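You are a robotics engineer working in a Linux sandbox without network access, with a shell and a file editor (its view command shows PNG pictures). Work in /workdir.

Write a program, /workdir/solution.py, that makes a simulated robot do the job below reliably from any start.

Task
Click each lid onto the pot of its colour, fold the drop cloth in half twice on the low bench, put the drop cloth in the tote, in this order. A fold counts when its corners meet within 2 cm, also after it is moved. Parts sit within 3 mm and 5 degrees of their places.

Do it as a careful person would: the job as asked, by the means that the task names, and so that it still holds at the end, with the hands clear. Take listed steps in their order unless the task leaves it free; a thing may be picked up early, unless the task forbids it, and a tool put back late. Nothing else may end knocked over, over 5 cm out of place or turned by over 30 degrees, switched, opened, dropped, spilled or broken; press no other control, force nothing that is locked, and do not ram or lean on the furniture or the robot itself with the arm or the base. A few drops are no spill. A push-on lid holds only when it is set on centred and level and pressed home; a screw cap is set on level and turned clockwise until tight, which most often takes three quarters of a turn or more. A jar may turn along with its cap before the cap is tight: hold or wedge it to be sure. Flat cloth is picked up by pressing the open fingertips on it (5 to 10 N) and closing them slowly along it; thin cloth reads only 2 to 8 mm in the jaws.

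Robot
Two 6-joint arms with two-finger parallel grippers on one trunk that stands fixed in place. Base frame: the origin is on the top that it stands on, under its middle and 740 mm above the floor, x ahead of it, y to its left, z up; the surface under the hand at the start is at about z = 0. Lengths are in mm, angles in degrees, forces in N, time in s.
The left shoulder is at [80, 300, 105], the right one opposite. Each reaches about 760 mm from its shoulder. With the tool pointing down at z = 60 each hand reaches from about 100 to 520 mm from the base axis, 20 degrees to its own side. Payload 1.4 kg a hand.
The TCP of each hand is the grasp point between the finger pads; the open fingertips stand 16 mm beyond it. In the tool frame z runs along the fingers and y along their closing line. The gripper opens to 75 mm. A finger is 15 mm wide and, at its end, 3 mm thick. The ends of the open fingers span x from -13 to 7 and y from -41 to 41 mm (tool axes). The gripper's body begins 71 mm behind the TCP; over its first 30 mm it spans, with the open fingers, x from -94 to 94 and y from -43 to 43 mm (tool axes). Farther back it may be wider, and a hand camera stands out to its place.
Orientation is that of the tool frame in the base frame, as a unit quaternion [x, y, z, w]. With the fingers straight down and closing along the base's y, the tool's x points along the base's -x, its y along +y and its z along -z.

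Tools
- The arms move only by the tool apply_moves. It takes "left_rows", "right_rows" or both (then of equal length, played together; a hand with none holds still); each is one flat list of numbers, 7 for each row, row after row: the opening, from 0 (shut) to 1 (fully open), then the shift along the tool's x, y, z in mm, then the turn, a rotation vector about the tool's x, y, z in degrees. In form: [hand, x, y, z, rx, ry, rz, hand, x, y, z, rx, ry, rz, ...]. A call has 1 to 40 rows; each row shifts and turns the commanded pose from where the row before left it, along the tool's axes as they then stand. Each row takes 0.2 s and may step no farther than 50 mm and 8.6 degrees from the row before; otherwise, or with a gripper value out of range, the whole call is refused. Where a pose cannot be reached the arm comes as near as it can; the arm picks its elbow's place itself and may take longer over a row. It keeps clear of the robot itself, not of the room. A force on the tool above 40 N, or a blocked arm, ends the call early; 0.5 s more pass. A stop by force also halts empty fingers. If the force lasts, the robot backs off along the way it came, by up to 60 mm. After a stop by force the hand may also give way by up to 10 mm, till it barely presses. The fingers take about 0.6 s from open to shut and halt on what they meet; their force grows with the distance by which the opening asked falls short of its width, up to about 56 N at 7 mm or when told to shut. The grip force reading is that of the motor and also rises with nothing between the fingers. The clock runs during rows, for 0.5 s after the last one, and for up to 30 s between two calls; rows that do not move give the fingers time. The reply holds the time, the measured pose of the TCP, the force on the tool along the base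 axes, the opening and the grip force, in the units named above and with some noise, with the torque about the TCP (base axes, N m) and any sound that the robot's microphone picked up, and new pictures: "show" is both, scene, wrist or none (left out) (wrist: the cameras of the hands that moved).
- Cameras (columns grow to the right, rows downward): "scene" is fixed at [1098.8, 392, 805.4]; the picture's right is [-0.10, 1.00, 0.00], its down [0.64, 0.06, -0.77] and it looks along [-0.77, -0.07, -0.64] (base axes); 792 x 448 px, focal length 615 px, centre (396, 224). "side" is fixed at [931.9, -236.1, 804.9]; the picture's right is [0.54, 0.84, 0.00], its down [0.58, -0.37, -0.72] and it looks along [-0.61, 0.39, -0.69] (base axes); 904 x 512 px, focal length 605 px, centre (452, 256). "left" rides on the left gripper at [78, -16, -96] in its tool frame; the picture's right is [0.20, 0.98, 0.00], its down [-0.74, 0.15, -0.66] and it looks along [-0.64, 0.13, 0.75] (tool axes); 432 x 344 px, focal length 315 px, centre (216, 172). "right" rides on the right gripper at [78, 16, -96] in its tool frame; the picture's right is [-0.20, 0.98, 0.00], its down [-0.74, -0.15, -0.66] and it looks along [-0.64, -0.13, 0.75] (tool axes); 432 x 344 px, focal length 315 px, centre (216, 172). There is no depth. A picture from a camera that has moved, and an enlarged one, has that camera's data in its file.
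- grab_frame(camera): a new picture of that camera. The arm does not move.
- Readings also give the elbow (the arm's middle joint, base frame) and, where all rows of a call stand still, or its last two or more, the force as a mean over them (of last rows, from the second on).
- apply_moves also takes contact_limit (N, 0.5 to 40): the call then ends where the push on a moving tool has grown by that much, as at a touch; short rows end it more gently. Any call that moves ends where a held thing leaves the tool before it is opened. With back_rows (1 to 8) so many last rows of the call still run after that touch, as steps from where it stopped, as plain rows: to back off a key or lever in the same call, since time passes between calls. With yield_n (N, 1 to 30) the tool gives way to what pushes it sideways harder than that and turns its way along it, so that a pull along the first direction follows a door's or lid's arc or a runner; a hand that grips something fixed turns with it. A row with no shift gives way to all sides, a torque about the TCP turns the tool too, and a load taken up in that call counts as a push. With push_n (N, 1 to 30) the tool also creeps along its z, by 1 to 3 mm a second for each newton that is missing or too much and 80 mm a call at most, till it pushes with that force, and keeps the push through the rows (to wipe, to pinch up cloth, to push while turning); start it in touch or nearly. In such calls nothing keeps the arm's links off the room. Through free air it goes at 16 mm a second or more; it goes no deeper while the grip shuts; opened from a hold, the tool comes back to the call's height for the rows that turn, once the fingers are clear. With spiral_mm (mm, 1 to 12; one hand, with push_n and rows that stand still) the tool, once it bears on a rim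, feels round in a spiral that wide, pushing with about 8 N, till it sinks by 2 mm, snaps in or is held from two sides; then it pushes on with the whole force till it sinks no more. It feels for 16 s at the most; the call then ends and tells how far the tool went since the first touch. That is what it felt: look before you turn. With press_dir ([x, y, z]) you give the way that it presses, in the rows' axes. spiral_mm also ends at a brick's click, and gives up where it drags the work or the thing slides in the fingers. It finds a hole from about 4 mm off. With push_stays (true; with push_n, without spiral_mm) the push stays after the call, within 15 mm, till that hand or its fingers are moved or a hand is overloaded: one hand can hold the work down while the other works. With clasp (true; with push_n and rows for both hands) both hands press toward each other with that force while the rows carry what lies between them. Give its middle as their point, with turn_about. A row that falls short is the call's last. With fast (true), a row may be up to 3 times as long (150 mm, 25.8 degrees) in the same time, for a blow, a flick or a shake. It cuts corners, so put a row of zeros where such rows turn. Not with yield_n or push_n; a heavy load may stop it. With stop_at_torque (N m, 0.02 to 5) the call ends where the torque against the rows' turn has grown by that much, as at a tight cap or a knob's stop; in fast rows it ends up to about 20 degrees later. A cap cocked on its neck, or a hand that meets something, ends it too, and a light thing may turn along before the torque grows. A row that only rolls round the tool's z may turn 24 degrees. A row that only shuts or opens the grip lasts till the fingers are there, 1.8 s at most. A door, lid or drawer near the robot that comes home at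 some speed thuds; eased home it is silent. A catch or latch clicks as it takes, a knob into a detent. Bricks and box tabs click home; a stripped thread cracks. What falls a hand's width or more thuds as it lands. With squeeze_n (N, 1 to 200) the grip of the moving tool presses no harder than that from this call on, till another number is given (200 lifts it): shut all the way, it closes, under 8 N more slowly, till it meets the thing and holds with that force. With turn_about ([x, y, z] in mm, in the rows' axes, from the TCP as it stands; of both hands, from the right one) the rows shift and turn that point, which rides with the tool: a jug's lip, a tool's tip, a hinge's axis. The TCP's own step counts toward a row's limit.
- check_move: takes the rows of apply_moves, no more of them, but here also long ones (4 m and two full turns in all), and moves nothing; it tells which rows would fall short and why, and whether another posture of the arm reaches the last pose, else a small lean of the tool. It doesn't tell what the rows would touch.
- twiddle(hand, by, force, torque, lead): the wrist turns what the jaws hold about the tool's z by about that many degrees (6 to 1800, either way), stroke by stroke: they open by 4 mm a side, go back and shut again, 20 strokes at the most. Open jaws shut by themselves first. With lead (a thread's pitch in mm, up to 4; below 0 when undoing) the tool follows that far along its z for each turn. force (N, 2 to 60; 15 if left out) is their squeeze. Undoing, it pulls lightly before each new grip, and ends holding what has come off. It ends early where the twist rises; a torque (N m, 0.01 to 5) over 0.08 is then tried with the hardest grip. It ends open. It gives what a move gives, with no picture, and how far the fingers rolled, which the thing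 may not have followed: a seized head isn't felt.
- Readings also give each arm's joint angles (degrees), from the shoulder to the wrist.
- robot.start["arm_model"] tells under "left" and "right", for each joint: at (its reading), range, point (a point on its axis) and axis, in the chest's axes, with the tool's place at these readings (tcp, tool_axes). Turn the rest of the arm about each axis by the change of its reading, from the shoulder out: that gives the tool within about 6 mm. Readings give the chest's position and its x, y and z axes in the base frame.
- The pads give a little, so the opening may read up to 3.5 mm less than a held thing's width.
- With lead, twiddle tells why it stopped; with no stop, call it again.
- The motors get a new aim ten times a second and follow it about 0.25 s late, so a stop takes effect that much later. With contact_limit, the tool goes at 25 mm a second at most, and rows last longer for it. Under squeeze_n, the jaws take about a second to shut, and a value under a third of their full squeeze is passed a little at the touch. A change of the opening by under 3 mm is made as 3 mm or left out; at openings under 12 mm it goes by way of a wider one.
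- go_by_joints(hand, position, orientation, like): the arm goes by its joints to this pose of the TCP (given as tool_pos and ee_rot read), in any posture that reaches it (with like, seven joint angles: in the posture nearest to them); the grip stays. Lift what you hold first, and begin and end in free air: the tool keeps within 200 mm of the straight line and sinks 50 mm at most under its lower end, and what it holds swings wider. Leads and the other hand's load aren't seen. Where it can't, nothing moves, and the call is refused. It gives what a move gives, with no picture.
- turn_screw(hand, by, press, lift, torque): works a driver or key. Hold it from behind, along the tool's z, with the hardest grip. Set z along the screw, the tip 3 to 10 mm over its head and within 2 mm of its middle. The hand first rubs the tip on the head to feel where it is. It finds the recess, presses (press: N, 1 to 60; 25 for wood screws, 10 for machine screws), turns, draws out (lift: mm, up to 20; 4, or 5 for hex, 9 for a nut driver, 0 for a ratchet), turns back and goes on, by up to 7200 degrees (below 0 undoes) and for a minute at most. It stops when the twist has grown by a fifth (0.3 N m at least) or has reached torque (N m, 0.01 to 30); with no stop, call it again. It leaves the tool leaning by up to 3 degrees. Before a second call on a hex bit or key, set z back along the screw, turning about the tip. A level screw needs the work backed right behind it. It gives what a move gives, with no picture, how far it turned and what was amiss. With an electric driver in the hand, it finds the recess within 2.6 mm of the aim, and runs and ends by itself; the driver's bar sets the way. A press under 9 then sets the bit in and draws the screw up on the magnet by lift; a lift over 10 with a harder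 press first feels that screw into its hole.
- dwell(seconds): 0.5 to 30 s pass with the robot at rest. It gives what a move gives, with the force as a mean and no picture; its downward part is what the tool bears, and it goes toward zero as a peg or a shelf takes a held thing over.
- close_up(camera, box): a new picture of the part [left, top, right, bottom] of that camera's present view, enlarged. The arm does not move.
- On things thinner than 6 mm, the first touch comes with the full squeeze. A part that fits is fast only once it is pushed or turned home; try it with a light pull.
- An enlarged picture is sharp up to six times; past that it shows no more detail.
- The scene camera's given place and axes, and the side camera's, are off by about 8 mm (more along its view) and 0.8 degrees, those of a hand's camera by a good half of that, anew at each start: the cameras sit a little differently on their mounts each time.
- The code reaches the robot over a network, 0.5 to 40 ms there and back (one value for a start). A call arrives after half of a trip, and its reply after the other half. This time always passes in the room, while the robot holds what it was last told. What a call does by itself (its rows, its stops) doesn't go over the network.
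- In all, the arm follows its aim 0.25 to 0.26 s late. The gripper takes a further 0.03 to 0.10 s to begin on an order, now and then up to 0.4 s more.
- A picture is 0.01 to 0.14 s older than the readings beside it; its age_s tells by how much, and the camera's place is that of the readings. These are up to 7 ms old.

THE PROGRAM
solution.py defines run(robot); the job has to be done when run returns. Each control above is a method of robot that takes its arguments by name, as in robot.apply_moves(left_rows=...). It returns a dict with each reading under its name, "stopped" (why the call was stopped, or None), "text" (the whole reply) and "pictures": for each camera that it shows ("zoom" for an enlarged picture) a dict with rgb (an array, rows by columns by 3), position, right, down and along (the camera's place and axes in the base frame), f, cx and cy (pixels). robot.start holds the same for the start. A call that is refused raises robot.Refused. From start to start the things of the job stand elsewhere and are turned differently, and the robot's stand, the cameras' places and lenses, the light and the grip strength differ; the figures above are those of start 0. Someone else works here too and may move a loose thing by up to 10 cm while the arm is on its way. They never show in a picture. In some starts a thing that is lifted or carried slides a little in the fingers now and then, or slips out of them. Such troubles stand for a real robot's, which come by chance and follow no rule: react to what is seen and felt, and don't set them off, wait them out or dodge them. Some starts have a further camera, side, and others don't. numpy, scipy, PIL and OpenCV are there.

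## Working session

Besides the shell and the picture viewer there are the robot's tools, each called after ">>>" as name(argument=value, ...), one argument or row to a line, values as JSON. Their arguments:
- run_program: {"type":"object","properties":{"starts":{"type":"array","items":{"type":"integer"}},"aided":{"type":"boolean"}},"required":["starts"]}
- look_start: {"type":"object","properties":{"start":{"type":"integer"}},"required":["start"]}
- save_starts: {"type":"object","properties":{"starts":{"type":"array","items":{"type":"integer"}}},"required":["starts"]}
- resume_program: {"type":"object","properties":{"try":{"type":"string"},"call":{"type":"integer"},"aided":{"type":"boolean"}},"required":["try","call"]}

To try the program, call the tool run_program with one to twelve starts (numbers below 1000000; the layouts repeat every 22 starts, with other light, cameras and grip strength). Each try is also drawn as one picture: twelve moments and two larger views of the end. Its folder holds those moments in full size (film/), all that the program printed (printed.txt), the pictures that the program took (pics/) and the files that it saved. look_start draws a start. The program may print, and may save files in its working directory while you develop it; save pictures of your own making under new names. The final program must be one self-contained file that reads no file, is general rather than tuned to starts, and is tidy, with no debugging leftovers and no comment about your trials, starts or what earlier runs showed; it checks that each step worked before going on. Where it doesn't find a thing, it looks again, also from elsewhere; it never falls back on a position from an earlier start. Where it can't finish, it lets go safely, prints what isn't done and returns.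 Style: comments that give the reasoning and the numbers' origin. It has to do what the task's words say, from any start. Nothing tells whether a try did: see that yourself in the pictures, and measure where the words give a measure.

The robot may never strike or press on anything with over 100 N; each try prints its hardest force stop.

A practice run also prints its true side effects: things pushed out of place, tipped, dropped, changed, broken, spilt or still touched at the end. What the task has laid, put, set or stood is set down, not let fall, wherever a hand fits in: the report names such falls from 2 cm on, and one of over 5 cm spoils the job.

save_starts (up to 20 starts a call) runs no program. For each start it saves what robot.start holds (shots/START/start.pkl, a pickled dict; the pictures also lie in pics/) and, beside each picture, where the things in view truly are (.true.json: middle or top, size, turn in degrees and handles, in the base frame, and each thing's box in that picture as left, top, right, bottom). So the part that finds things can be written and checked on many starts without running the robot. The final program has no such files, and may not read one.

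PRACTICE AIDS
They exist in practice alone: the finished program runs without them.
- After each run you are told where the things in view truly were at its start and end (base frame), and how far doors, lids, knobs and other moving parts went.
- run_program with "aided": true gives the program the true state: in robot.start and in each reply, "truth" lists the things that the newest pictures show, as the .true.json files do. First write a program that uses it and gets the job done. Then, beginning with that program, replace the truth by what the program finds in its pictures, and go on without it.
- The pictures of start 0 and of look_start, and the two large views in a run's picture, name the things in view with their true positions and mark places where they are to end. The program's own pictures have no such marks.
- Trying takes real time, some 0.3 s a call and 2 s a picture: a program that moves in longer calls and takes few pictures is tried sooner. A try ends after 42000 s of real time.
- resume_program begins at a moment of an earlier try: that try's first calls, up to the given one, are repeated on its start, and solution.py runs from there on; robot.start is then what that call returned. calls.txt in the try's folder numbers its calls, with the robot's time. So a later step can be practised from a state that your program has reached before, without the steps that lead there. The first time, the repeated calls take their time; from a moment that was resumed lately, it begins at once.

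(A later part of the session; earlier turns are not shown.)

```bash
cd /workdir; sed -n 300,560p src/h_spread.py
```

```text
                    + shortfall(norm(end.place - arm.dropped), 130, 0) / 3
                    + self.strain_at_bench(arm, place, end.inward, opening=60, **ANY_SCOOP)[0][0] / 4)
            options.append((cost, end))
        ends = []
        for cost, end in sorted(options, key=lambda option: option[0]):
            if cost < np.inf and all(norm(end.place - other.place) > 110 for _, other in ends):
                ends.append((cost, end))
        return ends

    def take_any_end(self):
        """A hand takes a flat corner, or else some end; the near hand if it can."""
        places = self.find_cloth()
        if len(places) < 400:
            return self.take_out()
        for arm in sorted(self.arms, key=lambda arm: norm(arm.base - places.mean(0)) - 60 * (arm is self.near)):
            ends = [end for _, end in self.ends_for(arm, places)]
            if ends:
                self.among([Layer(100)], lambda: self.park(places[::200], [self.other(arm)]))
            if self.take_corner(arm, [end.place for end in ends[:4]]):
                return
            for end in ends[:3]:
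                with suppress(Trouble):
                    return self.take_end(arm, self.look_for_end(arm, end, 40) or end)
        self.take_out()

    def take_out(self):
        """Lifts the cloth out of the tote, by the middle of what shows there."""
        arm, middle = self.stower, at_height(self.tote.place, 0)
        yaw, pinch = heading(middle - arm.base), Pinch(0, 60, 0, shift=(Tote.FLOOR + 3 * LAYER) * UP)
        self.stowed = True
        try:
            self.set_jaws({arm: JAW})
            shot = self.look_at(arm, middle, yaw, self.drapes(70), 380) or self.hand_shot(arm)
            chart = self.chart(shot, middle, 190, 3)
            depth = cv2.distanceTransform((chart.cloth > 0.5).astype(np.uint8), cv2.DIST_L2, 3)
            if depth.max() * chart.step < 15:
                raise Trouble("no end of the cloth is to be had")
            spot = Corner(chart.places.reshape(-1, 3)[depth.argmax()], yaw)
            if not self.close_on(arm, spot, pinch, self.approach(arm, spot, pinch, **ANY_SCOOP)[0]):
                raise Trouble("the fingers missed the cloth")
        finally:
            self.stowed = False
        # Straight up and then a little toward the arm, the cloth does not draw the tote along.
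        self.carry({arm: [at_height(arm.tip, 300), at_height(arm.tip - 40 * along(yaw), 500)]})

    def find_end(self, chart, near, inward, reach):
        """The cloth's end that points against this heading: a flat corner, or just its tip."""
        places = cloth_places([chart])
        places = places[norm(places - near) < reach + 35]
        if len(places) * chart.step ** 2 < 300:
            return None
        tip = outermost(places, -along(inward))
        flat = [c for c in chart.corners(tip.place, 100, inward, 96 * DEG) if c.flat]
        return min(flat, key=lambda corner: norm(corner.place - tip.place), default=tip)

    def look_for_end(self, arm, expected, reach):
        """Follows the cloth's end with the camera, till it is in the middle of the view."""
        self.set_jaws({arm: JAW})
        end, place = None, expected.place
        for _ in range(3):
            shot = self.look_at(arm, place, expected.inward, self.drapes(60), 300)
            end = shot and self.find_end(self.chart(shot, place, 190), place, expected.inward, reach)
            if not end or norm(end.place - place) < 50 or norm(end.place - expected.place) > 150:
                break
            place = end.place
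        return end

    # -- the tail: the lowest point of hanging cloth is at or near a corner -----

    def plan_tail(self, holder, taker, length):
        def lying(f):
            return sum(shortfall(self.room(f(ahead)), 80, least) for ahead, least
                       in ((-60, 10), (0, 45), (150, -20))) / 10

        def holding(f):
            return (self.strain_aloft(holder, f(-70, 0, length + 20))
                    + self.strain_aloft(holder, f(240, 0, length - 190))
                    + np.abs(wrap(f.yaw - heading(f(0) - taker.base))) / (15 * DEG)
                    + shortfall(-norm(f(0) - at_height(taker.base, 0)), -480, -580) / 10)

        def taking(f):
            return sum(self.strain_at_bench(taker, f(ahead), f.yaw)[0] for ahead in (-30, 60)) / 2

        return cheapest(self.frames(np.arange(-90, 91, 15)), lying, holding, taking)

    def take_tail(self, holder):
        """Hangs the cloth from one hand and drags its tail onto the bench for the other. Gives
        about how much cloth is between them."""
        taker = self.other(holder)
        length = DIAGONAL - 40 if holder.hold.neat else 480 if holder.opening < 3.3 else 380
        for _ in range(3):
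            frame = self.plan_tail(holder, taker, length)
            self.among(self.drapes(100), lambda: self.park(frame(0)[None], [taker]))
            self.carry({holder: [holder.tip + 50 * UP, frame(-70, 0, min(length + 100, 570))]}, speed=220)
            self.shake(np.cross(UP, unit(at_height(holder.tip - holder.base, 0))))
            self.carry({holder: [frame(-70, 0, length + 20)]}, rest=8)
            self.carry({holder: [frame(90, 0, length - 75), frame(240, 0, length - 190)]}, speed=130)
            end = self.look_for_end(taker, Corner(frame(0), frame.yaw), 150)
            # A tail that has not touched the bench shows beyond the hand, or not at all.
            ahead = (end.place - frame(0)) @ along(frame.yaw) if end else 170
            length = np.clip(length - min(ahead, 170), 280, DIAGONAL)
            note('tail', frame(0), end, 'ahead', ahead, 'length', length)
            if ahead < 110:
                with suppress(Trouble):
                    self.take_end(taker, end)
                    return length
        raise Trouble("the cloth's tail is not to be had")

    # -- two hands ------------------------------------------------------------

    def stretch(self, least):
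        """Takes the hands apart in the air till the cloth holds them back, and shakes it out.
        Gives their distance."""
        far, near = self.far, self.near
        # Between the arms, and ahead enough for both to be at ease.
        frame = Frames(np.array([380, near.side * (250 - least) / 3, ALOFT]), 0.0, near.side)
        goals = {far: frame(0), near: frame(0, least)}
        self.carry({arm: [arm.tip + 45 * UP * (arm.tip[2] < 400), goal] for arm, goal in goals.items()},
                   {arm: tool_axes(heading(goal - arm.base)) for arm, goal in goals.items()},
                   speed=200, rest=1)
        self.shake(along(0.0))
        span = norm(near.tip - far.tip)
        while span < DIAGONAL:
            self.carry({near: [near.tip + frame(0, 24) - frame(0)]}, speed=90, rest=1)
            gain, span = norm(near.tip - far.tip) - span, norm(near.tip - far.tip)
            if gain < 13:
                break
        self.carry({near: [near.tip + frame(0, -50) - frame(0)]})
        self.shake(along(0.0))
        return span

    def shake(self, way):
        """Swings the cloth to and fro near its own pace of about once a second. That throws
        off a flap that hangs over the held edge."""
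        beats, aims = np.array([1, 0, -1, 0] * 3 + [0] * 4), {}
        for arm in (arm for arm in self.arms if arm.hold):
            strokes = {0: np.zeros(6)}
            for beat in (1, -1):
                q = arm.q
                for reach in np.arange(1, 6) * 22:
                    farther = posture(arm, arm.tip + beat * reach * way, arm.pose[1], q)
                    if np.abs(farther - arm.q).max() > 28 * DEG or not self.is_free(arm, farther)[0]:
                        break
                    q = farther
                strokes[beat] = q - arm.q
            aims[arm] = [arm.aim + strokes[beat] for beat in beats]
            note('shake', arm.name, [int(norm(arm.forward(arm.q + strokes[b])[0] - arm.pose[0])) for b in (1, -1)])
        self.send(aims, fast=True)
        if any(arm.opening < 0.4 for arm in aims):
            raise Trouble("the cloth has slipped out")

    def plan_flap(self, taker, holds, inward):
        """The origin is where the corner comes to lie; inward is its bisector in the frame."""
        def lying(f):
            clear = sum(shortfall(self.room(f(*at)), wanted, least) for at, wanted, least in (
                ((-90, 0), 40, 5), ((0, 0), 90, 45), ((80, -70), 40, -10), ((80, 70), 40, -10)))
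            # Where it hangs at first, the cloth has to keep off the trunk and the arms' feet.
            line = np.linspace(*(across for across, _ in holds.values()), 3)
            return (clear + sum(shortfall(f(FLAP_WAY[0][0], at)[:, 0], 190, 110)
                                + shortfall(self.from_front(f(200, at)), 50, -np.inf) / 4 for at in line)) / 8

        def holding(f):
            return sum(self.strain_aloft(arm, f(ahead, across, max(up + rise, 50)))
                       for arm, (across, up) in holds.items() for ahead, rise in FLAP_WAY
                       ) + shortfall(-norm(f(0) - at_height(taker.base, 0)), -460, -580) / 12

        def taking(f):
            return sum(self.strain_at_bench(taker, f(*at), f.yaw + f.side * inward + np.pi / 2, 15, True, 41)[0]
                       for at in ((-30, 0), (45, 40), (45, -40))) / 3

        return cheapest(self.frames(np.arange(-40, 41, 10)), lying, holding, taking)

    def way_to_rest(self, arm, frame, across):
        """Lays the hand's end of the cloth down beyond the flap, if need be on pots or tote."""
        ahead, share, up = grid(np.arange(120, 301, 20), [1, 0.85, 0.7, 0.55], [50, 105, 140])
        places = frame(ahead, share * across, up)
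        cost = (self.strain_aloft(arm, places) + up / 30 + 10 * (1 - share)
                + np.abs(ahead - 110 - 0.5 * arm.tip[2]) / 25
                + shortfall(self.from_front(places), 60, -np.inf) / 8
                + np.where(up < 100, shortfall(self.room(places), 60, 30) / 8, 0))
        place = places[cost.argmin()]
        high = max(place[2], min(arm.tip[2], 105))
        stops = [at_height(place, high), place]
        return [at_height(arm.tip, high), *stops] if arm.tip[2] < high - 20 else stops

    def regrip(self, taker, holds, inward, wanted):
        """Drags a hanging corner onto the bench, where it lies flat; one hand lets go and takes
        it. holds: how far across and up from that corner each hand is."""
        frame = self.plan_flap(taker, holds, inward)
        (back, high), (ahead, low) = FLAP_WAY
        above = np.clip(ALOFT - max(up for _, up in holds.values()), high, high + 50)
        self.carry({arm: [frame(back, across, up + above)] for arm, (across, up) in holds.items()},
                   speed=200, rest=2, ease=GENTLY)
        see(self, 'hang')
        self.carry({arm: [frame(back + 1, across, up + high), frame(ahead, across, max(up + low, 50))]
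                    for arm, (across, up) in holds.items()}, speed=170)
        self.carry({arm: self.way_to_rest(arm, frame, across) for arm, (across, _) in holds.items()
                    if arm is taker or arm.tip[2] > 230})
        see(self, 'flaps')
        self.let_go([taker])
        toward = np.sign(holds[taker][0] - holds[self.other(taker)][0])
        places = [frame(-25), frame(80, -70 * toward), frame(0, 110 * toward), frame(-90, -50 * toward),
                  frame(60, 210 * toward)]
        corner = self.take_corner(taker, places, lambda corner: wanted(corner, frame))
        if not corner:
            raise Trouble("no corner of the cloth lies flat")
        note('landed', (corner.place - frame(0)) @ turn(2, frame.yaw), wanted(corner, frame))
        return wanted(corner, frame)

    def take_flap(self, taker, span, edge):
        """One hand takes the corner that a short edge joins to the other hand's. That edge hangs
        at right angles to a held long edge, else at the angle that the span leaves it. Raising
        the taker lifts the other corners off the bench, and brings the far hand nearer."""
        keeper, way = self.other(taker), 1 if taker is self.near else -1
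        if edge and span < LONG + 10:
            angle, tilt, length = 90 * DEG, 20 * DEG, SHORT - 11
        else:
            angle = np.arccos(np.clip(SHORT / (span + 30), SHORT / DIAGONAL, 0.77))
            tilt, length = (8 if taker is self.near else 20) * DEG, SHORT - 25  # a round ridge
        holds = {keeper: length * np.array([-way * np.cos(angle - tilt), np.sin(angle - tilt)])}
        holds[taker] = holds[keeper] + max(span - 25, 230) * np.array([way * np.cos(tilt), np.sin(tilt)])
        self.regrip(taker, holds, way * (angle - tilt - 45 * DEG), lambda corner, frame: (
            norm(corner.place - taker.dropped) > 110 and norm(corner.place - keeper.tip) < SHORT + 25))

    def take_lower_corner(self, taker, span):
        """A fit hand changes to the corner at the end of its long edge. Laid down, that one shows
        its other face, so the new hold is fit as well, and diagonal to the other hand's."""
        way, fit = 1 if taker is self.far else -1, taker.hold.fit
        holds = {taker: (0, LONG - 11), self.other(taker): (way * max(span - 15, 230), LONG - 11)}
        meant = self.regrip(taker, holds, way * 45 * DEG,
                            lambda corner, frame: norm(corner.place - frame(20)) < 130)
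        taker.hold.fit = fit and meant

    def take_short_edge(self):
        """From the cloth as it lies or is held to its hanging untwisted by a short edge. A hand
        that takes a short edge's other end is fit by that; the hand that waits is not changed."""
        far, near = self.far, self.near
        if not (far.hold or near.hold):
            self.take_any_end()
            see(self, 'end')
        least, fresh = 250, None
        if not (far.hold and near.hold):
            least = np.clip(self.take_tail(near if near.hold else far) - 130, 230, 450)
            see(self, 'tail %d' % least)
        for _ in range(7):
            span = self.stretch(least)
            short = span < SHORT + 50
            if short and fresh:
                fresh.hold.fit = True
            see(self, 'span %d' % span)
            fit = [arm for arm in (near, far) if arm.hold.fit]
            if short and len(fit) == 2:
                return
            if short:
                self.take_lower_corner(fit[0] if fit else near, span)
                fresh = None
            else:
                edge, fresh = fresh is not None, far if near.hold.fit else near
                self.take_flap(fresh, span, edge)
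            least = np.clip(norm(near.tip - far.tip) - 50, 250, 420)
        raise Trouble("the cloth does not open out")
```

```bash
cd /workdir; cat exp/lab_two.py; cat lab2.sh; cat mk.sh; cat exp/util.py; sh dev/nt.sh 075 200 | tail -30 | cut -c1-220
```

```text
def once19(robot):
    m=load(robot,'085_start19',Stower,'short');m.take(robot.start)
    for a in m.arms:
        a.wound=np.zeros(6);a.push=np.zeros(3);a.hold=None;a.grip=min(1,a.opening/JAW);m.reset_aim(a);a.wish=a.pose[1]
    return m,{m.near:Corner(V(378,391,1),-72*DEG),m.far:Corner(V(221.3,70.7,1),17*DEG)}
_see=see
def see(m,text,arm=None,corner=None,shoot=True):
    _see(m,text,arm,corner,shoot)
    t=[t for t in m.robot.truth if t['name']=='drop cloth']
    if t and not arm:
        c=truth_corners(m);d=c[:,None]-c;o=np.array(t[0]['corners']);e=o[np.abs(norm(o-c[0])-250).argmin()]-c[0];R=turn(2,heading(e)+np.pi/2)
        note('  ## L2 L3 L4',((c[[3,2,1]]-c[0])@R).round().astype(int).tolist(),'MAX %.0f'%norm(d).max(),'top',t[0]['top_z'],'tip',((m.near.tip-c[0])@R).round(),'outline',((o-c[0])@R).round().astype(int).tolist())
_check=Folder.check_stack
def quick(s,arm,corner,layers): return corner,5
cd /workdir; (cat exp/lab_two.py; cat; cat <<'E'
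PATIENCE=100
def main(robot):
    m,lower=once19(robot)
    lower=m.fold_again(lower)
    if 'more' in globals(): more(m,lower)
E
) | sh mk.sh
cd /workdir; cat exp/util.py - > exp/_x.py; python3 build.py exp/_x.py
CLOSE=[True]
def V(*a): return np.array(a,float)
def truth_corners(m): return np.array([t for t in m.robot.truth if t['name']=='drop cloth'][0]['own_corners'])
def see(m,text,arm=None,corner=None,shoot=True):
    if arm:
        if not (m.robot.truth and CLOSE[0]): return
        if shoot: keep(m,m.hand_shot(arm),text)
        c=truth_corners(m);R=turn(2,corner.inward);ks=np.flatnonzero(norm(c-corner.place)<70)
        return note('  #',text,arm.name,'tip',(arm.tip-corner.place)@R,'o',arm.opening,{int(k):((c[k]-corner.place)@R).round().astype(int).tolist() for k in ks})
    if not m.robot.truth: return note('##',text,'t=%.0f'%m.reply['clock'])
    t=[]
    for s in m.fixed_shots():
        keep(m,s,text);t=[t for t in m.robot.truth if t['name']=='drop cloth'] or t
    if not t: note('##',text,'not in view');return
    c=np.array(t[0]['own_corners'])
    note('##',text,'t=%.0f'%m.reply['clock'],c.astype(int).tolist(),'sides',norm(c-np.roll(c,-1,0)).astype(int),[(a.name[0],int(norm(c-a.tip).argmin()),int(norm(c-a.tip).min()),a.opening,'F' if a.hold.fit else 'N' if a.hold.neat else 'r') for a in m.arms if a.hold])
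0: ! 1135.00 None ['taken']
0: [519.7 166.2 0. ] 60.15 251.89 1
1: angle 159.59
4: press [371.7 156. 0.3] [-0.8,-2.1,14.3]
5: press [391.7 207. -0.5] [-2.7,-1.0,7.0]
7: ## tw t=1151 [[251,173,3],[242,167,9],[259,171,15],[249,175,1]] []
7: MAX 18 xy 17
8: press [426.9 270.3 2.7] [3.4,-0.5,8.5]
10: ## tw t=1156 [[289,141,3],[285,130,9],[299,142,15],[286,141,1]] []
10: MAX 19 xy 18
14: ## twisted t=1161 [[289,139,3],[285,128,10],[298,140,15],[286,139,1]] []
17: stack 0.83 Corner([487.7 353. ] in -136 hems [-0.1 -0.4]) expected [490.5 331.5 1. ]
17: pinch left Corner([487.7 353. ] in -136 hems [-0.1 -0.4]) yaw 54.13 lean 10.00
20: pressed [-4. -1. -4.7] [-0.3,-0.6,5.8] level 1.26
22: shut [-9.9 0.8 -3.3] 4.10 54.70
24: behind 26.602568 of 490
26: ## scooped t=1177 [[292,141,3],[288,130,12],[301,143,15],[289,141,1]] [('l',2,227,4.1,'r')]
26: MAX 19 xy 18
29: ## stow 1 t=1180 [[372,220,3],[376,212,18],[377,227,16],[369,218,1]] [('l',2,236,3.7,'r')]
29: MAX 19 xy 15
32: ## stow 2 t=1182 [[398,339,3],[404,329,5],[404,344,11],[395,336,1]] [('l',2,242,3.7,'r')]
32: MAX 16 xy 15
35: ## stow 3 t=1185 [[344,436,63],[346,427,68],[354,435,78],[344,436,52]] [('l',2,228,3.7,'r')]
35: MAX 28 xy 11
38: ## stow 4 t=1188 [[340,513,6],[340,501,10],[354,502,17],[341,509,5]] [('l',2,251,3.7,'r')]
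38: MAX 21 xy 18
41: ## stow 5 t=1190 [[339,515,6],[339,503,10],[352,503,17],[340,511,5]] [('l',0,246,3.7,'r')]
41: MAX 21 xy 18
47: ## end t=1195 [[339,515,6],[339,503,10],[352,504,17],[340,511,5]] []
47: MAX 20 xy 17
```

```bash
cd /workdir; cat src/f_hands.py
```

```text
# ----------------------------------------------------------------------------
# Handling cloth: where the fingertips go matters, the hand's attitude less
# ----------------------------------------------------------------------------

def posture(arm, tip, wish, seed, rounds=4):
    """Joint angles near the seed that bring the fingertips there, with the tool's axes as
    near to the wish as the joints' ranges let them be."""
    q = seed.copy()
    low, high = arm.ends(9 * DEG)
    high[2] = 45 * DEG  # bent further, the elbow brings the hand too near the arm's foot
    for _ in range(rounds):
        points, axes, tool = arm.chain(q)
        at = points[6] + tool @ TIP
        excess = np.clip(q, low, high) - q
        # Weights in mm per radian: attitude, joint ends, size of the step.
        slopes = np.vstack([np.cross(axes, at - points[:6]).T, 8 * axes.T,
                            np.diag(40.0 * (excess != 0)), 6 * np.eye(6)])
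        misfit = np.r_[tip - at, 8 * to_rotvec(wish @ tool.T), 40 * excess, np.zeros(6)]
        step = np.linalg.lstsq(slopes, misfit, rcond=None)[0]
        q += step / max(1, np.abs(step).max() / (4 * DEG))
    return q


def through(stops, count):
    """So many points on each leg of the way through these stops."""
    return np.vstack([np.linspace(a, b, count + 1)[1:] for a, b in zip(stops, stops[1:])])


def blend(start, end, shares):
    """Tool axes so far on the way from start to end."""
    return start @ from_rotvec(to_rotvec(start.swapaxes(-1, -2) @ end) * np.clip(shares, 0, 1)[:, None])


def yaw_of(tool):
    """The yaw of tool_axes."""
    return heading(tool[..., 1]) - np.pi / 2


def shortfall(value, wanted, least):
    """A cost that grows as a value falls below what is wanted; endless below the least."""
    return np.where(value < least, np.inf, np.maximum(wanted - value, 0))


class Layer:
    """Cloth that lies anywhere on the bench up to this height."""

    def __init__(self, height):
        self.height = height

    def distance(self, points):
        return points[..., 2] - self.height


class Drape:
    """Cloth that hangs from a hand."""

    def __init__(self, tip):
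        self.tip = tip

    def distance(self, points):
        return post_distance(points, self.tip, 45, self.tip[2] - 20)


class Hands(LidFitter):
    stowed = False  # whether the cloth lies in the tote

    # -- planning -------------------------------------------------------------

    def from_front(self, points):
        """How far these places lie from the bench's front edge, 230 mm beyond the board's middle."""
        return self.board_pose[0][0] + 230 - points[..., 0]

    def from_tote(self, points):
        return box_distance(points, self.tote.place, heading(self.tote.axes[:, 0]), np.r_[Tote.HALF, 999])

    def room(self, points, overhang=0.0):
        """How far these places lie from all that stands on the bench, and from its front edge."""
        if self.stowed:
            return -self.from_tote(points) - Tote.WALL
        # The board is 310 by 170 mm. What stands on it keeps 15 mm from its edge.
        middle, yaw = self.board_pose
        above, points = points[..., 2] > 25, at_height(points, 0)
        gaps = [box_distance(points, middle, yaw, [155, 85, 999]) + 15 * above,
                self.from_tote(points), self.from_front(points) + overhang, points[..., 0] + 60,
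                norm(points) - 60]
        gaps += [box_distance(points, at_height(arm.base, 0), 0, [45, 105, 999])
                 for arm in self.arms]
        gaps += [norm(points - at_height(lid.place, 0)) - Lid.RADIUS for lid in self.lids.values()]
        return np.min(gaps, 0)

    def room_for_fingers(self, places, tools, opening):
        return np.minimum(*(self.room(places + side * (opening / 2 + 4) * tools[..., 1])
                            for side in (-1, 1)))

    @staticmethod
    def bulge(arm, tools, way, opening):
        """How far the hand stands out beyond its fingertips in this direction."""
        spheres = arm.hand_bulk(opening)
        return ((unit(way)[..., None, :] @ tools)[..., 0, :] @ (spheres[:, :3] - TIP).T
                + spheres[:, 3]).max(-1)

    def strain_aloft(self, arm, tips):
        """The cost of holding the fingertips at these places (N, 3) in the air."""
        leans = np.arange(0, 121, 12)
        tools = tool_axes(heading(tips - arm.base)[:, None] + 0 * leans, leans * DEG)
        q = arm.for_tip(tips[:, None], tools)
        cost = shortfall(arm.room_in_joints(q) / DEG, 20, 8) / 2 + leans / 60
        q = q[np.arange(len(q)), cost.argmin(1)]
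        return (cost.min(1) + shortfall(self.clearance(arm, q, 0), 45, 15) / 10
                + shortfall(norm((tips - arm.base)[:, :2]), 270, 205) / 20
                + np.where(tips[:, 2] < 95, shortfall(self.from_tote(tips), 60, 25) / 8, 0))

    def strain_at_bench(self, arm, places, yaws, spread=30, both_ways=False, opening=50,
                        fence=None, alone=False):
        """For each place the cost and the tool axes of the easiest way to touch it, facing
        within so many degrees of its yaw (or, both ways, of the opposite one). A fence is the
        way from there to where the other hand will be."""
        places, yaws = np.atleast_2d(places), np.atleast_1d(yaws)
        single = len(places) == 1
        off, back, lean = grid(np.arange(-spread, spread + 1, 5 if single else 15),
                               np.arange(1 + both_ways), np.arange(-20, 46, 5 if single else 10))
        tools = tool_axes(yaws[:, None] + (off + 180 * back) * DEG, lean * DEG + 0 * yaws[:, None])
        q = np.array([arm.for_tip(places[:, None] + up * UP, tools) for up in (0, 45)])
        cost = shortfall(arm.room_in_joints(q).min(0) / DEG, 14, 4)
        cost += np.abs(lean - 8) / 8 + np.abs(off) / 5 + 4 * back
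        cost += shortfall(self.room_for_fingers(places[:, None], tools, opening), 25, 10) / 3
        if fence is not None:
            fence = np.atleast_2d(fence)[:, None]
            cost += shortfall(norm(fence) / 2 - self.bulge(arm, tools, fence, opening), 32, 20) / 2
        rows, best = np.arange(len(places))[:, None], np.argsort(cost)[:, :150 if single else 5]
        q, cost = q[:, rows, best], cost[rows, best]
        cost += shortfall(self.clearance(arm, q[0], opening, touch=30), 25, 4) / 3
        if single and not alone:
            cost += shortfall(self.gap_between(arm, q).min(0), 35, 8) / 3
        return cost.min(1), tools[rows[:, 0], best[rows[:, 0], cost.argmin(1)]]

    def plan_touch(self, arm, place, yaw, **options):
        cost, tools = self.strain_at_bench(arm, place, yaw, **options)
        if np.isinf(cost[0]):
            raise Trouble(f"the cloth lies out of the {arm.name} hand's reach")
        return tools[0]

    # -- moving ---------------------------------------------------------------

    def tip_path(self, arm, tips, wish=None):
        """A joint path along these fingertip places. The attitude goes over to a new wish,
        and as the hand rises to fingers that point outward, which reach highest."""
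        # The wrist cannot hold the hand up right in front of its own foot.
        out = (tips - arm.base) * [1, 1, 0]
        tips = tips + unit(out) * np.maximum(np.minimum(215, 120 + tips[:, 2] / 2) - norm(out), 0)[:, None]
        old, arm.wish = arm.wish, arm.wish if wish is None else wish
        lows = pose_line((UP, old), (UP, arm.wish), len(tips) + 1)[1][1:]
        # Rolled so, the jaws lie flat in the plane of the hanging cloth.
        roll = -70 * DEG * np.sin(arm.hold.yaw) if arm.hold else 0.0
        highs = tool_axes(heading(tips - arm.base), 70 * DEG + 0 * tips[:, 2]) @ turn(2, roll)
        axes = blend(lows, highs, (tips[:, 2] - 130) / 380)
        path = [arm.q]
        for tip, wanted in zip(tips, blend(arm.pose[1], axes, np.arange(1, len(tips) + 1) / 20)):
            path.append(posture(arm, tip, wanted, path[-1]))
        place, tool = arm.forward(np.array(path[1:]))
        if norm(place + tool @ TIP - tips).max() > 40:
            raise Trouble(f"the {arm.name} arm cannot reach")

    def carry(self, ways, wishes=None, speed=150.0, rest=0, ease=(2, 3)):
        """Moves these arms' fingertips together through their stops."""
        paths = {arm: self.tip_path(arm, through([arm.tip, *stops], max(4, 48 // len(stops))),
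                                    (wishes or {}).get(arm)) for arm, stops in ways.items()}
        arm = next(iter(paths))
        note('carry', {a.name: ways[a][-1] for a in ways}, 'gap', self.gap_between(arm, paths[arm], paths.get(self.other(arm))).min(), 'clear', [int(self.clearance(a, paths[a], touch=60).min()) for a in paths])
        if not self.follow(paths, speed, rest, ease):
            raise Trouble(f"the cloth was not carried through: {self.stop}")

    def among(self, cloth, move):
        """Makes a free move that also keeps off the cloth."""
        things, self.things = self.things, self.things + cloth
        try:
            return move()
        finally:
            self.things = things

    def look_at(self, arm, target, yaw, cloth, distance=270):
        """A picture of a place from about that far, as steep as can be, facing about this way;
        None if the camera cannot get there."""
        off, lean, far = grid(np.arange(-90, 91, 15), np.arange(-25, 46, 10),
                              np.arange(220, 461, 40))
        tools, mount = tool_axes(yaw + off * DEG, lean * DEG), self.mounts[arm]
        sight = tools @ (mount.ray(mount.size * [0.5, 0.28]) @ mount.tool)
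        q = arm.inverse(target - far[:, None] * sight - tools @ mount.mount[0], tools)
        cost = np.abs(off) / 12 + np.abs(far - distance) / 30 + 12 * (1 + sight[:, 2])
        cost += shortfall(arm.room_in_joints(q) / DEG, 12, 4)
        # Pots and tote, 62 mm high, should not stand in the line of sight.
        cost += shortfall(self.room(target + 62 * sight / sight[:, 2:]), 45, -np.inf) / 6

        def go():
            free = np.flatnonzero(self.is_free(arm, q, 20))
            for k in free[np.argsort(cost[free])][:8]:
                path = self.route(arm, q[k])
                if path is not None and self.follow({arm: path}, 260):
                    return self.hand_shot(arm)
            return None

        return self.among(cloth, go)

    def press_on(self, arm, place, tool, force):
        """From just above: presses the fingertips on the cloth. False if one stands on a thing."""
        self.straight(arm, place + 7 * UP - tool @ TIP, tool, speed=50, rest=1)
        self.settle(arm, place + 6 * UP, 3, 3)
        self.dip(arm, arm.tip[2] - place[2])
        self.bear(arm, -force * UP)
        arm.wish = tool
        note('pressed', arm.tip - place, self.reply[arm.name + '_force'], 'level', np.arcsin(arm.pose[1][2, 1]) / DEG)
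        # The joints' friction adds up to 7 N to what the press reads.
        if self.reply[arm.name + "_force"][2] > force + 11:
            self.bear(arm, 0 * UP, 2)
            return False
        return True

    def sweep_finger(self, arm, sweep):
        """Narrows the jaws while the hand moves along, so that one fingertip stays where it is
        and the other goes about this way. The jaws follow only steps of over 3 mm."""
        place, tool = arm.pose
        line = at_height(tool[:, 1], 0) * np.sign(tool[:, 1] @ sweep)
        steps = norm(sweep) * np.r_[np.linspace(0, 1, int(norm(sweep) / 3.4) + 1)[1:], 1, 1]
        aims = self.aims_for(arm, arm.inverse(place + np.outer(steps, line) / 2, tool))
        self.send({arm: aims}, {arm: (arm.opening - steps) / JAW})

    def shut_on_cloth(self, arm, force, sweep):
        if sweep.any():
            self.sweep_finger(arm, sweep)
        # Under squeeze_n the jaws shut slowly, and then keep squeezing as the cloth gives.
        # Rows that stand quite still would each wait for the fingers.
        stir = np.outer(np.arange(8) % 2, np.eye(6)[5]) * 0.3 * DEG
        if not self.send({arm: arm.aim + stir}, {arm: np.zeros(8)}, squeeze_n=50):
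            self.bear(arm, -force * UP)
            self.send({arm: [arm.aim] * 2}, squeeze_n=50)
        self.bear(arm, 0 * UP, 2)
        note('shut', arm.tip, arm.opening, arm.squeeze)
        return arm.opening >= 0.6  # empty jaws read 0, a single layer about 1.5 mm
```

```bash
cd /workdir; cat > lab3.sh <<'E'
cd /workdir; (cat exp/lab_two.py; cat; cat <<'F'
PATIENCE=100
def main(robot):
    m=load(robot,'097_start19',Stower,'twice');m.take(robot.start)
    see(m,'begin')
    print(m.stow(m.lower))
F
) | sh mk.sh
E
PYTHONPATH=. python3 - <<'E'
from sub import *
f='src/j_stow.py'
sub(f,"return Frames(frame(-QUARTER[0], width / 2), frame.yaw + np.pi, -frame.side)","return Frames(frame(-QUARTER[0], width / 2), frame.yaw, frame.side)")
sub(f,"""# so the hand drags the cloth over the rim, where friction keeps them together. It leads the
# cloth by the second fold's open end, where the fold joins what the fingers do not get.""","""# so the hand drags the cloth over the rim, where friction keeps them together. It leads the
# cloth by the corner where both folds meet: the rim would part the layers of an open edge.""")
sub(f,"WAY_ROUND = ((60, 35, 70), (78, 75, 45), (80, 122, 28))","WAY_ROUND = ((60, 35, 70), (76, 70, 45), (76, 105, 28))")
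E
echo "" | sh lab3.sh; grep -n "def load" -A14 build.py exp/*.py | head -40
```

```text
(no output)
```

>>> resume_program(
  try="097_start19",
  call=395,
  aided=true,
)

```text
start 19: the program ran to its end; ended at 756 s after 90 calls; force stops 0; side effects: none; picture: runs/098_start19/film.png
truly, at the start (base frame, mm): pot lid middle [409.0, -248.0, 19.0], turned 120.0 degrees; pot lid middle [485.0, -239.0, 19.0], turned 90.0 degrees; pot lid middle [245.0, -239.0, 19.0], turned 90.0 degrees; pot lid middle [320.0, -264.0, 19.0], turned -15.0 degrees; drop cloth middle [352.0, 167.0, 27.0], its own corners [[292.0, 277.0, 1.0], [335.0, 172.0, 1.0], [292.0, 75.0, 1.0], [402.0, 119.0, 53.0]], 15% lying open; low bench top [200.0, 180.0, 0.0], turned 90.0 degrees; tote top [400.0, 551.0, 4.0], turned 109.0 degrees; paint pot board middle [365.0, -185.0, 9.0], turned 90.0 degrees; paint pot strip middle [365.0, -149.0, 33.0], turned 90.0 degrees; tote middle [400.0, 551.0, 30.0], turned 109.0 degrees
truly, at the end (base frame, mm): pot lid middle [409.0, -248.0, 19.0], turned 120.0 degrees; pot lid middle [485.0, -239.0, 19.0], turned 90.0 degrees; pot lid middle [245.0, -239.0, 19.0], turned 90.0 degrees; pot lid middle [320.0, -264.0, 19.0], turned -15.0 degrees; drop cloth middle [363.0, 492.0, 17.0], its own corners [[384.0, 477.0, 25.0], [356.0, 504.0, 18.0], [361.0, 489.0, 20.0], [367.0, 482.0, 22.0]], 17% lying open; low bench top [200.0, 180.0, 0.0], turned 90.0 degrees; tote top [400.0, 551.0, 4.0], turned 109.0 degrees; paint pot board middle [365.0, -185.0, 9.0], turned 90.0 degrees; paint pot strip middle [365.0, -149.0, 33.0], turned 90.0 degrees; tote middle [400.0, 551.0, 30.0], turned 109.0 degrees
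saved in after own call 59
["the cloth's corners are not seen to meet"]
```

```bash
cd /workdir; sh dev/nt.sh 098 230 | grep -E "## L|# shut|measured|TROUBLE|rim|packet|shove|goal" | cut -c1-230; cd dev; python3 ks.py 098 "(begin|shoved|stow|end) F" 4 420
```

```text
2: ## L2 L3 L4 [[5,1,0],[6,-4,6],[1,-17,7]] MAX 19 top 27.00 tip [10. -3. 85.] outline [[0,-241,0],[5,1,0],[-175,5,6],[-172,-241,10]]
8: packet 26.86 3 [396.3 130.1 0. ] 82.40 expected [391.1 122.7 0. ] 76.40
8: goal [415. 123.1 0. ] 215.54 8.06
8: shove [ 0. -0. 0.] 100.00 cost 1.25 260 5
13: shoved [-9.7 2.4 -8.8] [0.0,0.4,5.9]
17: ## shoved t=650 [[277,46,1],[288,64,8],[272,52,8],[273,47,1]] []
17: ## L2 L3 L4 [[4,0,0],[6,-5,7],[-6,-20,7]] MAX 24 top 26.00 tip [ -99. -110. 54.] outline [[-171,-238,11],[0,-241,0],[4,0,0],[-176,5,4]]
20: packet 27.47 3 [384.4 140.3 0. ] 165.40 expected [399.9 128.4 0. ] 162.40
20: goal [415. 138.1 0. ] 215.54 8.32
20: shove [ 0. -0. 0.] 55.16 cost 0.97 230 0
25: shoved [-0.2 -7.8 -8.8] [-1.6,0.7,5.3]
29: ## shoved t=672 [[347,8,1],[346,27,9],[340,11,8],[343,7,2]] []
29: ## L2 L3 L4 [[4,0,1],[6,-5,7],[-5,-18,8]] MAX 21 top 21.00 tip [ -83. -106. 62.] outline [[-176,3,1],[-171,-240,12],[0,-244,0],[4,0,1]]
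32: packet 27.51 4 [386.8 147.7 0. ] 196.78 expected [393.1 134.1 0. ] 209.53
32: goal [415. 153.1 0. ] 215.55 8.27
41: # shut left tip [27.5 -2. -4.5] o 2.60 {}
45: ## L2 L3 L4 [[4,0,1],[6,-5,7],[-5,-17,8]] MAX 21 top 59.00 tip [-122. -202. 27.] outline [[-177,0,0],[-125,-207,31],[0,-244,2],[4,0,1]]
48: ## L2 L3 L4 [[5,2,1],[7,0,8],[6,-16,8]] MAX 19 top 124.00 tip [ 2. -250. 94.] outline [[-143,-96,13],[0,-255,96],[69,-98,41],[5,2,1]]
53: ## L2 L3 L4 [[5,-29,-29],[10,-38,-42],[8,-46,-48]] MAX 67 top 86.00 tip [ -1. -175. -59.] outline [[-113,32,-77],[0,-177,-58],[93,-33,-67],[-53,55,-64]]
55: rim 94 []
64: ## L2 L3 L4 [[10,-13,-2],[10,-21,-5],[4,-34,-8]] MAX 36 top 52.00 tip [100. -95. 231.] outline [[-112,52,-17],[0,-161,2],[95,-11,-6],[-51,75,-3]]
68: # measured [31.5 19.4 0. ] left tip [ 16.5 -35.8 84.8] o 75.10 {}
82: # measured [28.3 29. 0. ] left tip [ 27.5 -16. 79. ] o 74.70 {}
88: ## L2 L3 L4 [[10,-15,-3],[10,-24,-5],[4,-39,-7]] MAX 40 top 50.00 tip [105. -33. 231.] outline [[-110,48,-17],[0,-166,2],[98,-16,-2],[-48,72,-6]]
90: rim 100 []
12
```

View /workdir/view/a.png

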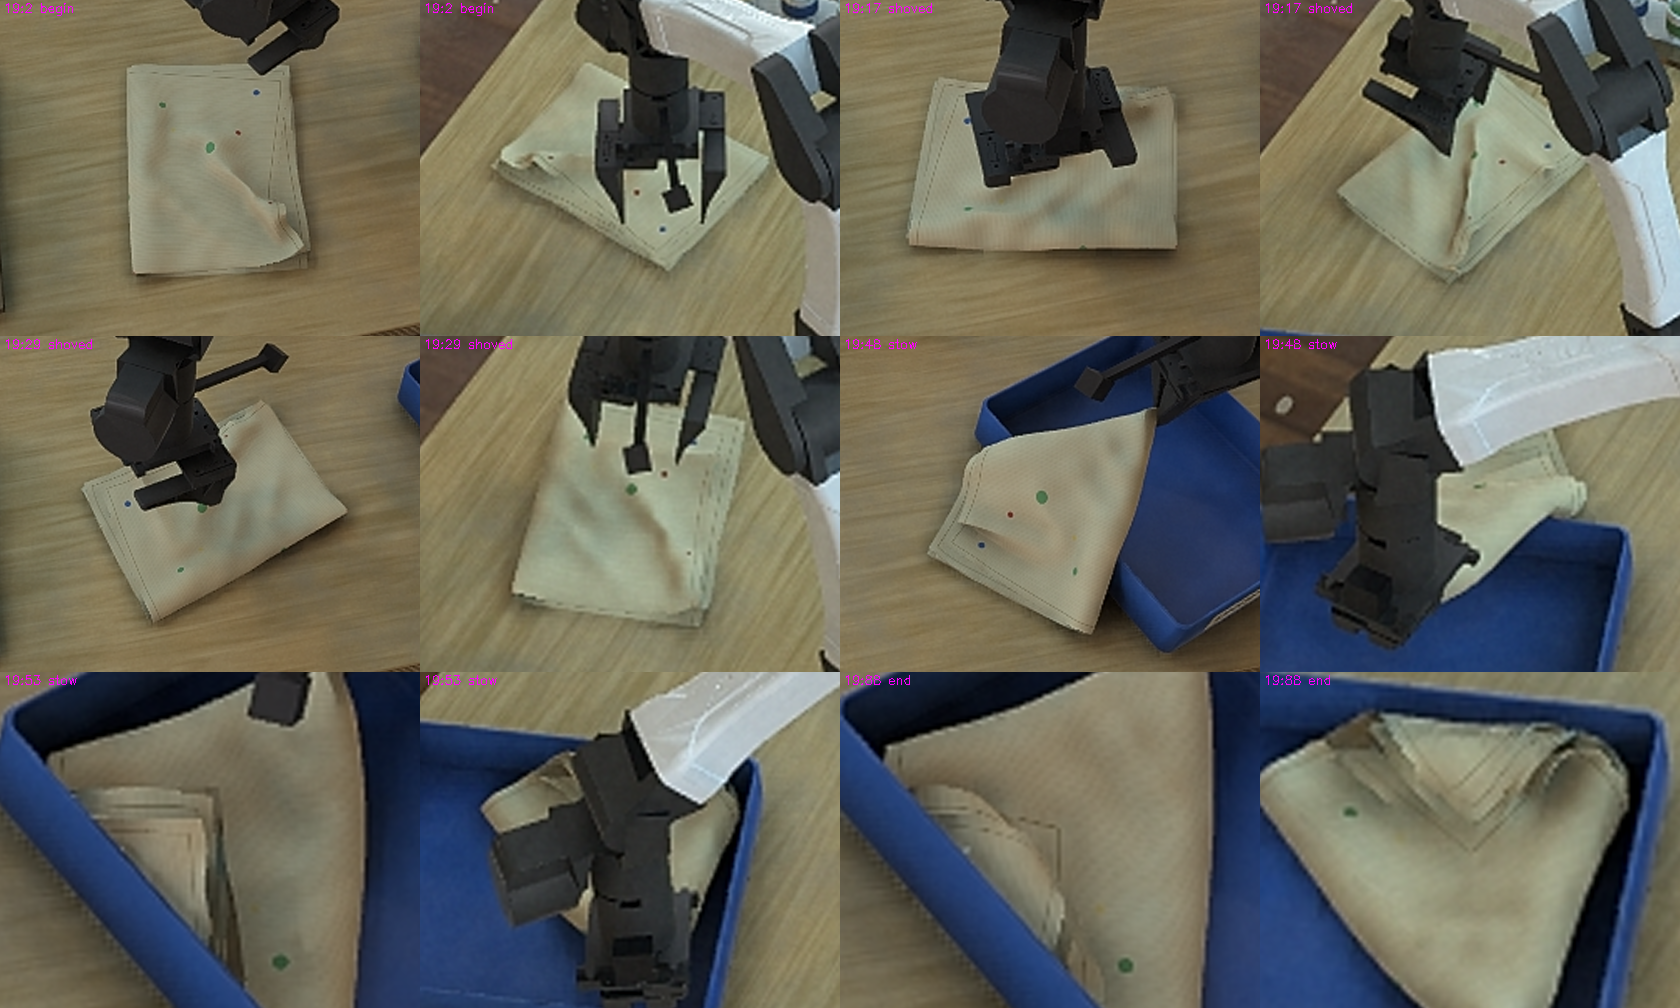

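```bash
cd /workdir; cat > dev/trail.py <<'E'
import pickle,sys,glob,numpy as np
np.set_printoptions(precision=0,suppress=True,linewidth=200)
d=glob.glob('/workdir/runs/%s*'%sys.argv[1])[0]
R=pickle.load(open(d+'/replies.pkl','rb'))
print(type(R),len(R),type(R[0]), (R[0].keys() if isinstance(R[0],dict) else [type(x) for x in R[0]]))
E
python3 dev/trail.py 098; sh dev/nt.sh 098 230 | sed -n '/# shut/,/rim/p' | cut -c1-200; sh dev/nt.sh 097 230 | tail -32 | grep -E "##" | cut -c1-220
```

```text
<class 'tuple'> 3 <class 'str'> [<class 'str'>, <class 'str'>, <class 'str'>, <class 'str'>, <class 'str'>]
41: # shut left tip [27.5 -2. -4.5] o 2.60 {}
43: behind 0.0 of 0
45: ## scooped t=697 [[346,10,1],[346,28,9],[339,13,8],[342,9,2]] [('l',1,219,2.6,'r')]
45: ## L2 L3 L4 [[4,0,1],[6,-5,7],[-5,-17,8]] MAX 21 top 59.00 tip [-122. -202. 27.] outline [[-177,0,0],[-125,-207,31],[0,-244,2],[4,0,1]]
45: clear 34.83
48: ## stow t=702 [[433,301,1],[424,315,9],[426,299,9],[429,298,2]] [('l',1,249,2.2,'r')]
48: ## L2 L3 L4 [[5,2,1],[7,0,8],[6,-16,8]] MAX 19 top 124.00 tip [ 2. -250. 94.] outline [[-143,-96,13],[0,-255,96],[69,-98,41],[5,2,1]]
50: tote 0.94 [398.2 554.5 0.1]
50: clear 18.46
53: ## stow t=706 [[388,460,86],[352,490,38],[356,483,44],[366,479,57]] [('l',1,129,2.2,'r')]
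53: ## L2 L3 L4 [[5,-29,-29],[10,-38,-42],[8,-46,-48]] MAX 67 top 86.00 tip [ -1. -175. -59.] outline [[-113,32,-77],[0,-177,-58],[93,-33,-67],[-53,55,-64]]
55: rim 94 []
210: ## scooped t=673 [[253,114,1],[272,126,8],[252,124,8],[249,117,1]] [('l',1,175,2.2,'r')]
210: ## L2 L3 L4 [[4,3,0],[10,-1,7],[8,-21,7]] MAX 26 top 67.00 tip [ 84. -178. 28.] outline [[0,-294,1],[92,-177,34],[4,3,0],[-147,-97,0]]
213: ## stow t=678 [[314,386,20],[324,383,47],[307,386,42],[310,388,24]] [('l',1,204,2.2,'r')]
213: ## L2 L3 L4 [[4,0,4],[6,3,22],[-10,-2,27]] MAX 29 top 127.00 tip [ -2. -201. 74.] outline [[-150,-233,50],[0,-207,77],[6,3,22],[-168,-6,-19]]
218: ## stow t=683 [[309,536,5],[314,556,12],[307,566,8],[302,543,5]] [('l',1,209,1.9,'r')]
218: ## L2 L3 L4 [[7,7,0],[30,2,3],[20,-5,7]] MAX 30 top 59.00 tip [ 135. -179. 24.] outline [[0,-247,7],[137,-185,30],[30,2,3],[-112,-72,24]]
229: ## stowed t=691 [[309,536,5],[314,556,12],[307,566,8],[302,543,5]] []
229: ## L2 L3 L4 [[7,7,0],[30,2,3],[20,-5,7]] MAX 30 top 53.00 tip [-48. 70. 251.] outline [[0,-247,7],[145,-190,20],[30,2,3],[-112,-72,24]]
253: ## end t=720 [[308,537,5],[313,557,12],[305,566,8],[301,544,5]] []
253: ## L2 L3 L4 [[7,7,0],[29,3,3],[20,-5,7]] MAX 29 top 53.00 tip [-101. 26. 249.] outline [[0,-248,7],[145,-193,20],[29,3,3],[-112,-73,23]]
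```

```bash
cd /workdir; cat > dev/trail.py <<'E'
import numpy as np
def sim(start,stops,H=175):
    tip=np.array(start,float);d=np.array(stops[0])-tip;tail=tip-H*d/np.linalg.norm(d);out=[]
    for s in stops:
        for tip in np.linspace(tip,s,30):
            tail=tip+H*(tail-tip)/np.linalg.norm(tail-tip)
        u=(tip-tail)/H;n=np.array([-u[1],u[0]])
        out.append('%d V%s'%(np.degrees(np.arctan2(u[1],u[0])),(tip-277*u).round().astype(int)))
    print(out,'E',(tip-175*u-143*n).round(),'M',(tip-76*u+143*n).round())
for start in ((-258,51),(-400,-60)):
  for e in (-110,-90,-60,-30,0):
    print(start,e,end=' ')
    sim(start,[(-150,e),(-60,e),(25,0.9*e),(75,0.5*e),(98,40),(92,128)])
E
python3 dev/trail.py
```

```text
(-258, 51) -110 ['-56 V[-304  120]', '-35 V[-286   51]', '-19 V[-236   -5]', '-2 V[-202  -42]', '25 V[-151  -80]', '49 V[-88 -82]'] E [ 87. -98.] M [-66. 163.]
(-258, 51) -90 ['-52 V[-318  130]', '-32 V[-292   61]', '-18 V[-238    7]', '-3 V[-201  -26]', '21 V[-159  -63]', '46 V[-99 -73]'] E [ 75. -97.] M [-64. 172.]
(-258, 51) -60 ['-45 V[-343  139]', '-28 V[-304   72]', '-16 V[-241   24]', '-5 V[-201   -3]', '16 V[-168  -38]', '41 V[-114  -57]'] E [ 58. -95.] M [-60. 184.]
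(-258, 51) -30 ['-36 V[-372  136]', '-22 V[-316   77]', '-13 V[-245   37]', '-6 V[-200   17]', '10 V[-174  -12]', '37 V[-128  -41]'] E [ 40. -92.] M [-55. 195.]
(-258, 51) 0 ['-25 V[-400  118]', '-15 V[-327   73]', '-9 V[-248   46]', '-7 V[-200   35]', '5 V[-178   11]', '33 V[-139  -24]'] E [ 24. -88.] M [-50. 206.]
(-400, -60) -110 ['-11 V[-422  -56]', '-6 V[-335  -77]', '-1 V[-252  -92]', '11 V[-197 -110]', '36 V[-126 -124]', '56 V[ -59 -104]'] E [117. -97.] M [-69. 142.]
(-400, -60) -90 ['-6 V[-425  -57]', '-4 V[-336  -70]', '0 V[-252  -80]', '9 V[-198  -93]', '32 V[-135 -110]', '54 V[-69 -97]'] E [107. -98.] M [-69. 149.]
(-400, -60) -60 ['0 V[-427  -60]', '0 V[-337  -60]', '1 V[-252  -61]', '7 V[-199  -68]', '27 V[-148  -87]', '50 V[-84 -86]'] E [ 91. -98.] M [-67. 160.]
(-400, -60) -30 ['6 V[-425  -63]', '4 V[-336  -50]', '3 V[-252  -43]', '5 V[-201  -43]', '21 V[-160  -61]', '46 V[-100  -71]'] E [ 74. -97.] M [-64. 172.]
(-400, -60) 0 ['13 V[-419  -65]', '8 V[-334  -39]', '5 V[-251  -24]', '3 V[-201  -18]', '15 V[-169  -33]', '41 V[-116  -55]'] E [ 55. -95.] M [-59. 185.]
```

```bash
cd /workdir; PYTHONPATH=. python3 - <<'E'
from sub import *
f='src/j_stow.py'
between(f,"# The fingertips' way from the tote's middle","\n\nclass Stower","""# The fingertips' way from the tote's middle: toward its far wall, along it, and up. It enters at
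# one end and swings the cloth round toward the other, till its long side lies along the tote's.
# A lower hand would draw the tote along.
WAY_IN = ((-150, -95, 92), (-60, -95, 100), (25, -85, 100))
WAY_ROUND = ((75, -48, 90), (96, 40, 70), (88, 116, 30))
""")
sub(f,"np.maximum(np.abs(slant - 12) - 10, 0) / 3","np.maximum(np.abs(slant) - 10, 0) / 4")
E
echo "" | sh lab3.sh
```

```text
(no output)
```

>>> resume_program(
  try="097_start19",
  call=395,
  aided=true,
)

```text
start 19: the program ran to its end; ended at 830 s after 124 calls; force stops 0; side effects: none; picture: runs/099_start19/film.png
truly, at the start (base frame, mm): pot lid middle [409.0, -248.0, 19.0], turned 120.0 degrees; pot lid middle [485.0, -239.0, 19.0], turned 90.0 degrees; pot lid middle [245.0, -239.0, 19.0], turned 90.0 degrees; pot lid middle [320.0, -264.0, 19.0], turned -15.0 degrees; drop cloth middle [352.0, 167.0, 27.0], its own corners [[292.0, 277.0, 1.0], [335.0, 172.0, 1.0], [292.0, 75.0, 1.0], [402.0, 119.0, 53.0]], 15% lying open; low bench top [200.0, 180.0, 0.0], turned 90.0 degrees; tote top [400.0, 551.0, 4.0], turned 109.0 degrees; paint pot board middle [365.0, -185.0, 9.0], turned 90.0 degrees; paint pot strip middle [365.0, -149.0, 33.0], turned 90.0 degrees; tote middle [400.0, 551.0, 30.0], turned 109.0 degrees
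truly, at the end (base frame, mm): pot lid middle [409.0, -248.0, 19.0], turned 120.0 degrees; pot lid middle [485.0, -239.0, 19.0], turned 90.0 degrees; pot lid middle [245.0, -239.0, 19.0], turned 90.0 degrees; pot lid middle [320.0, -264.0, 19.0], turned -15.0 degrees; drop cloth middle [389.0, 565.0, 11.0], its own corners [[530.0, 519.0, 5.0], [506.0, 514.0, 13.0], [514.0, 502.0, 12.0], [525.0, 509.0, 5.0]], 25% lying open; low bench top [200.0, 180.0, 0.0], turned 90.0 degrees; tote top [400.0, 551.0, 4.0], turned 109.0 degrees; paint pot board middle [365.0, -185.0, 9.0], turned 90.0 degrees; paint pot strip middle [365.0, -149.0, 33.0], turned 90.0 degrees; tote middle [400.0, 551.0, 30.0], turned 109.0 degrees
saved in after own call 107
[]
```

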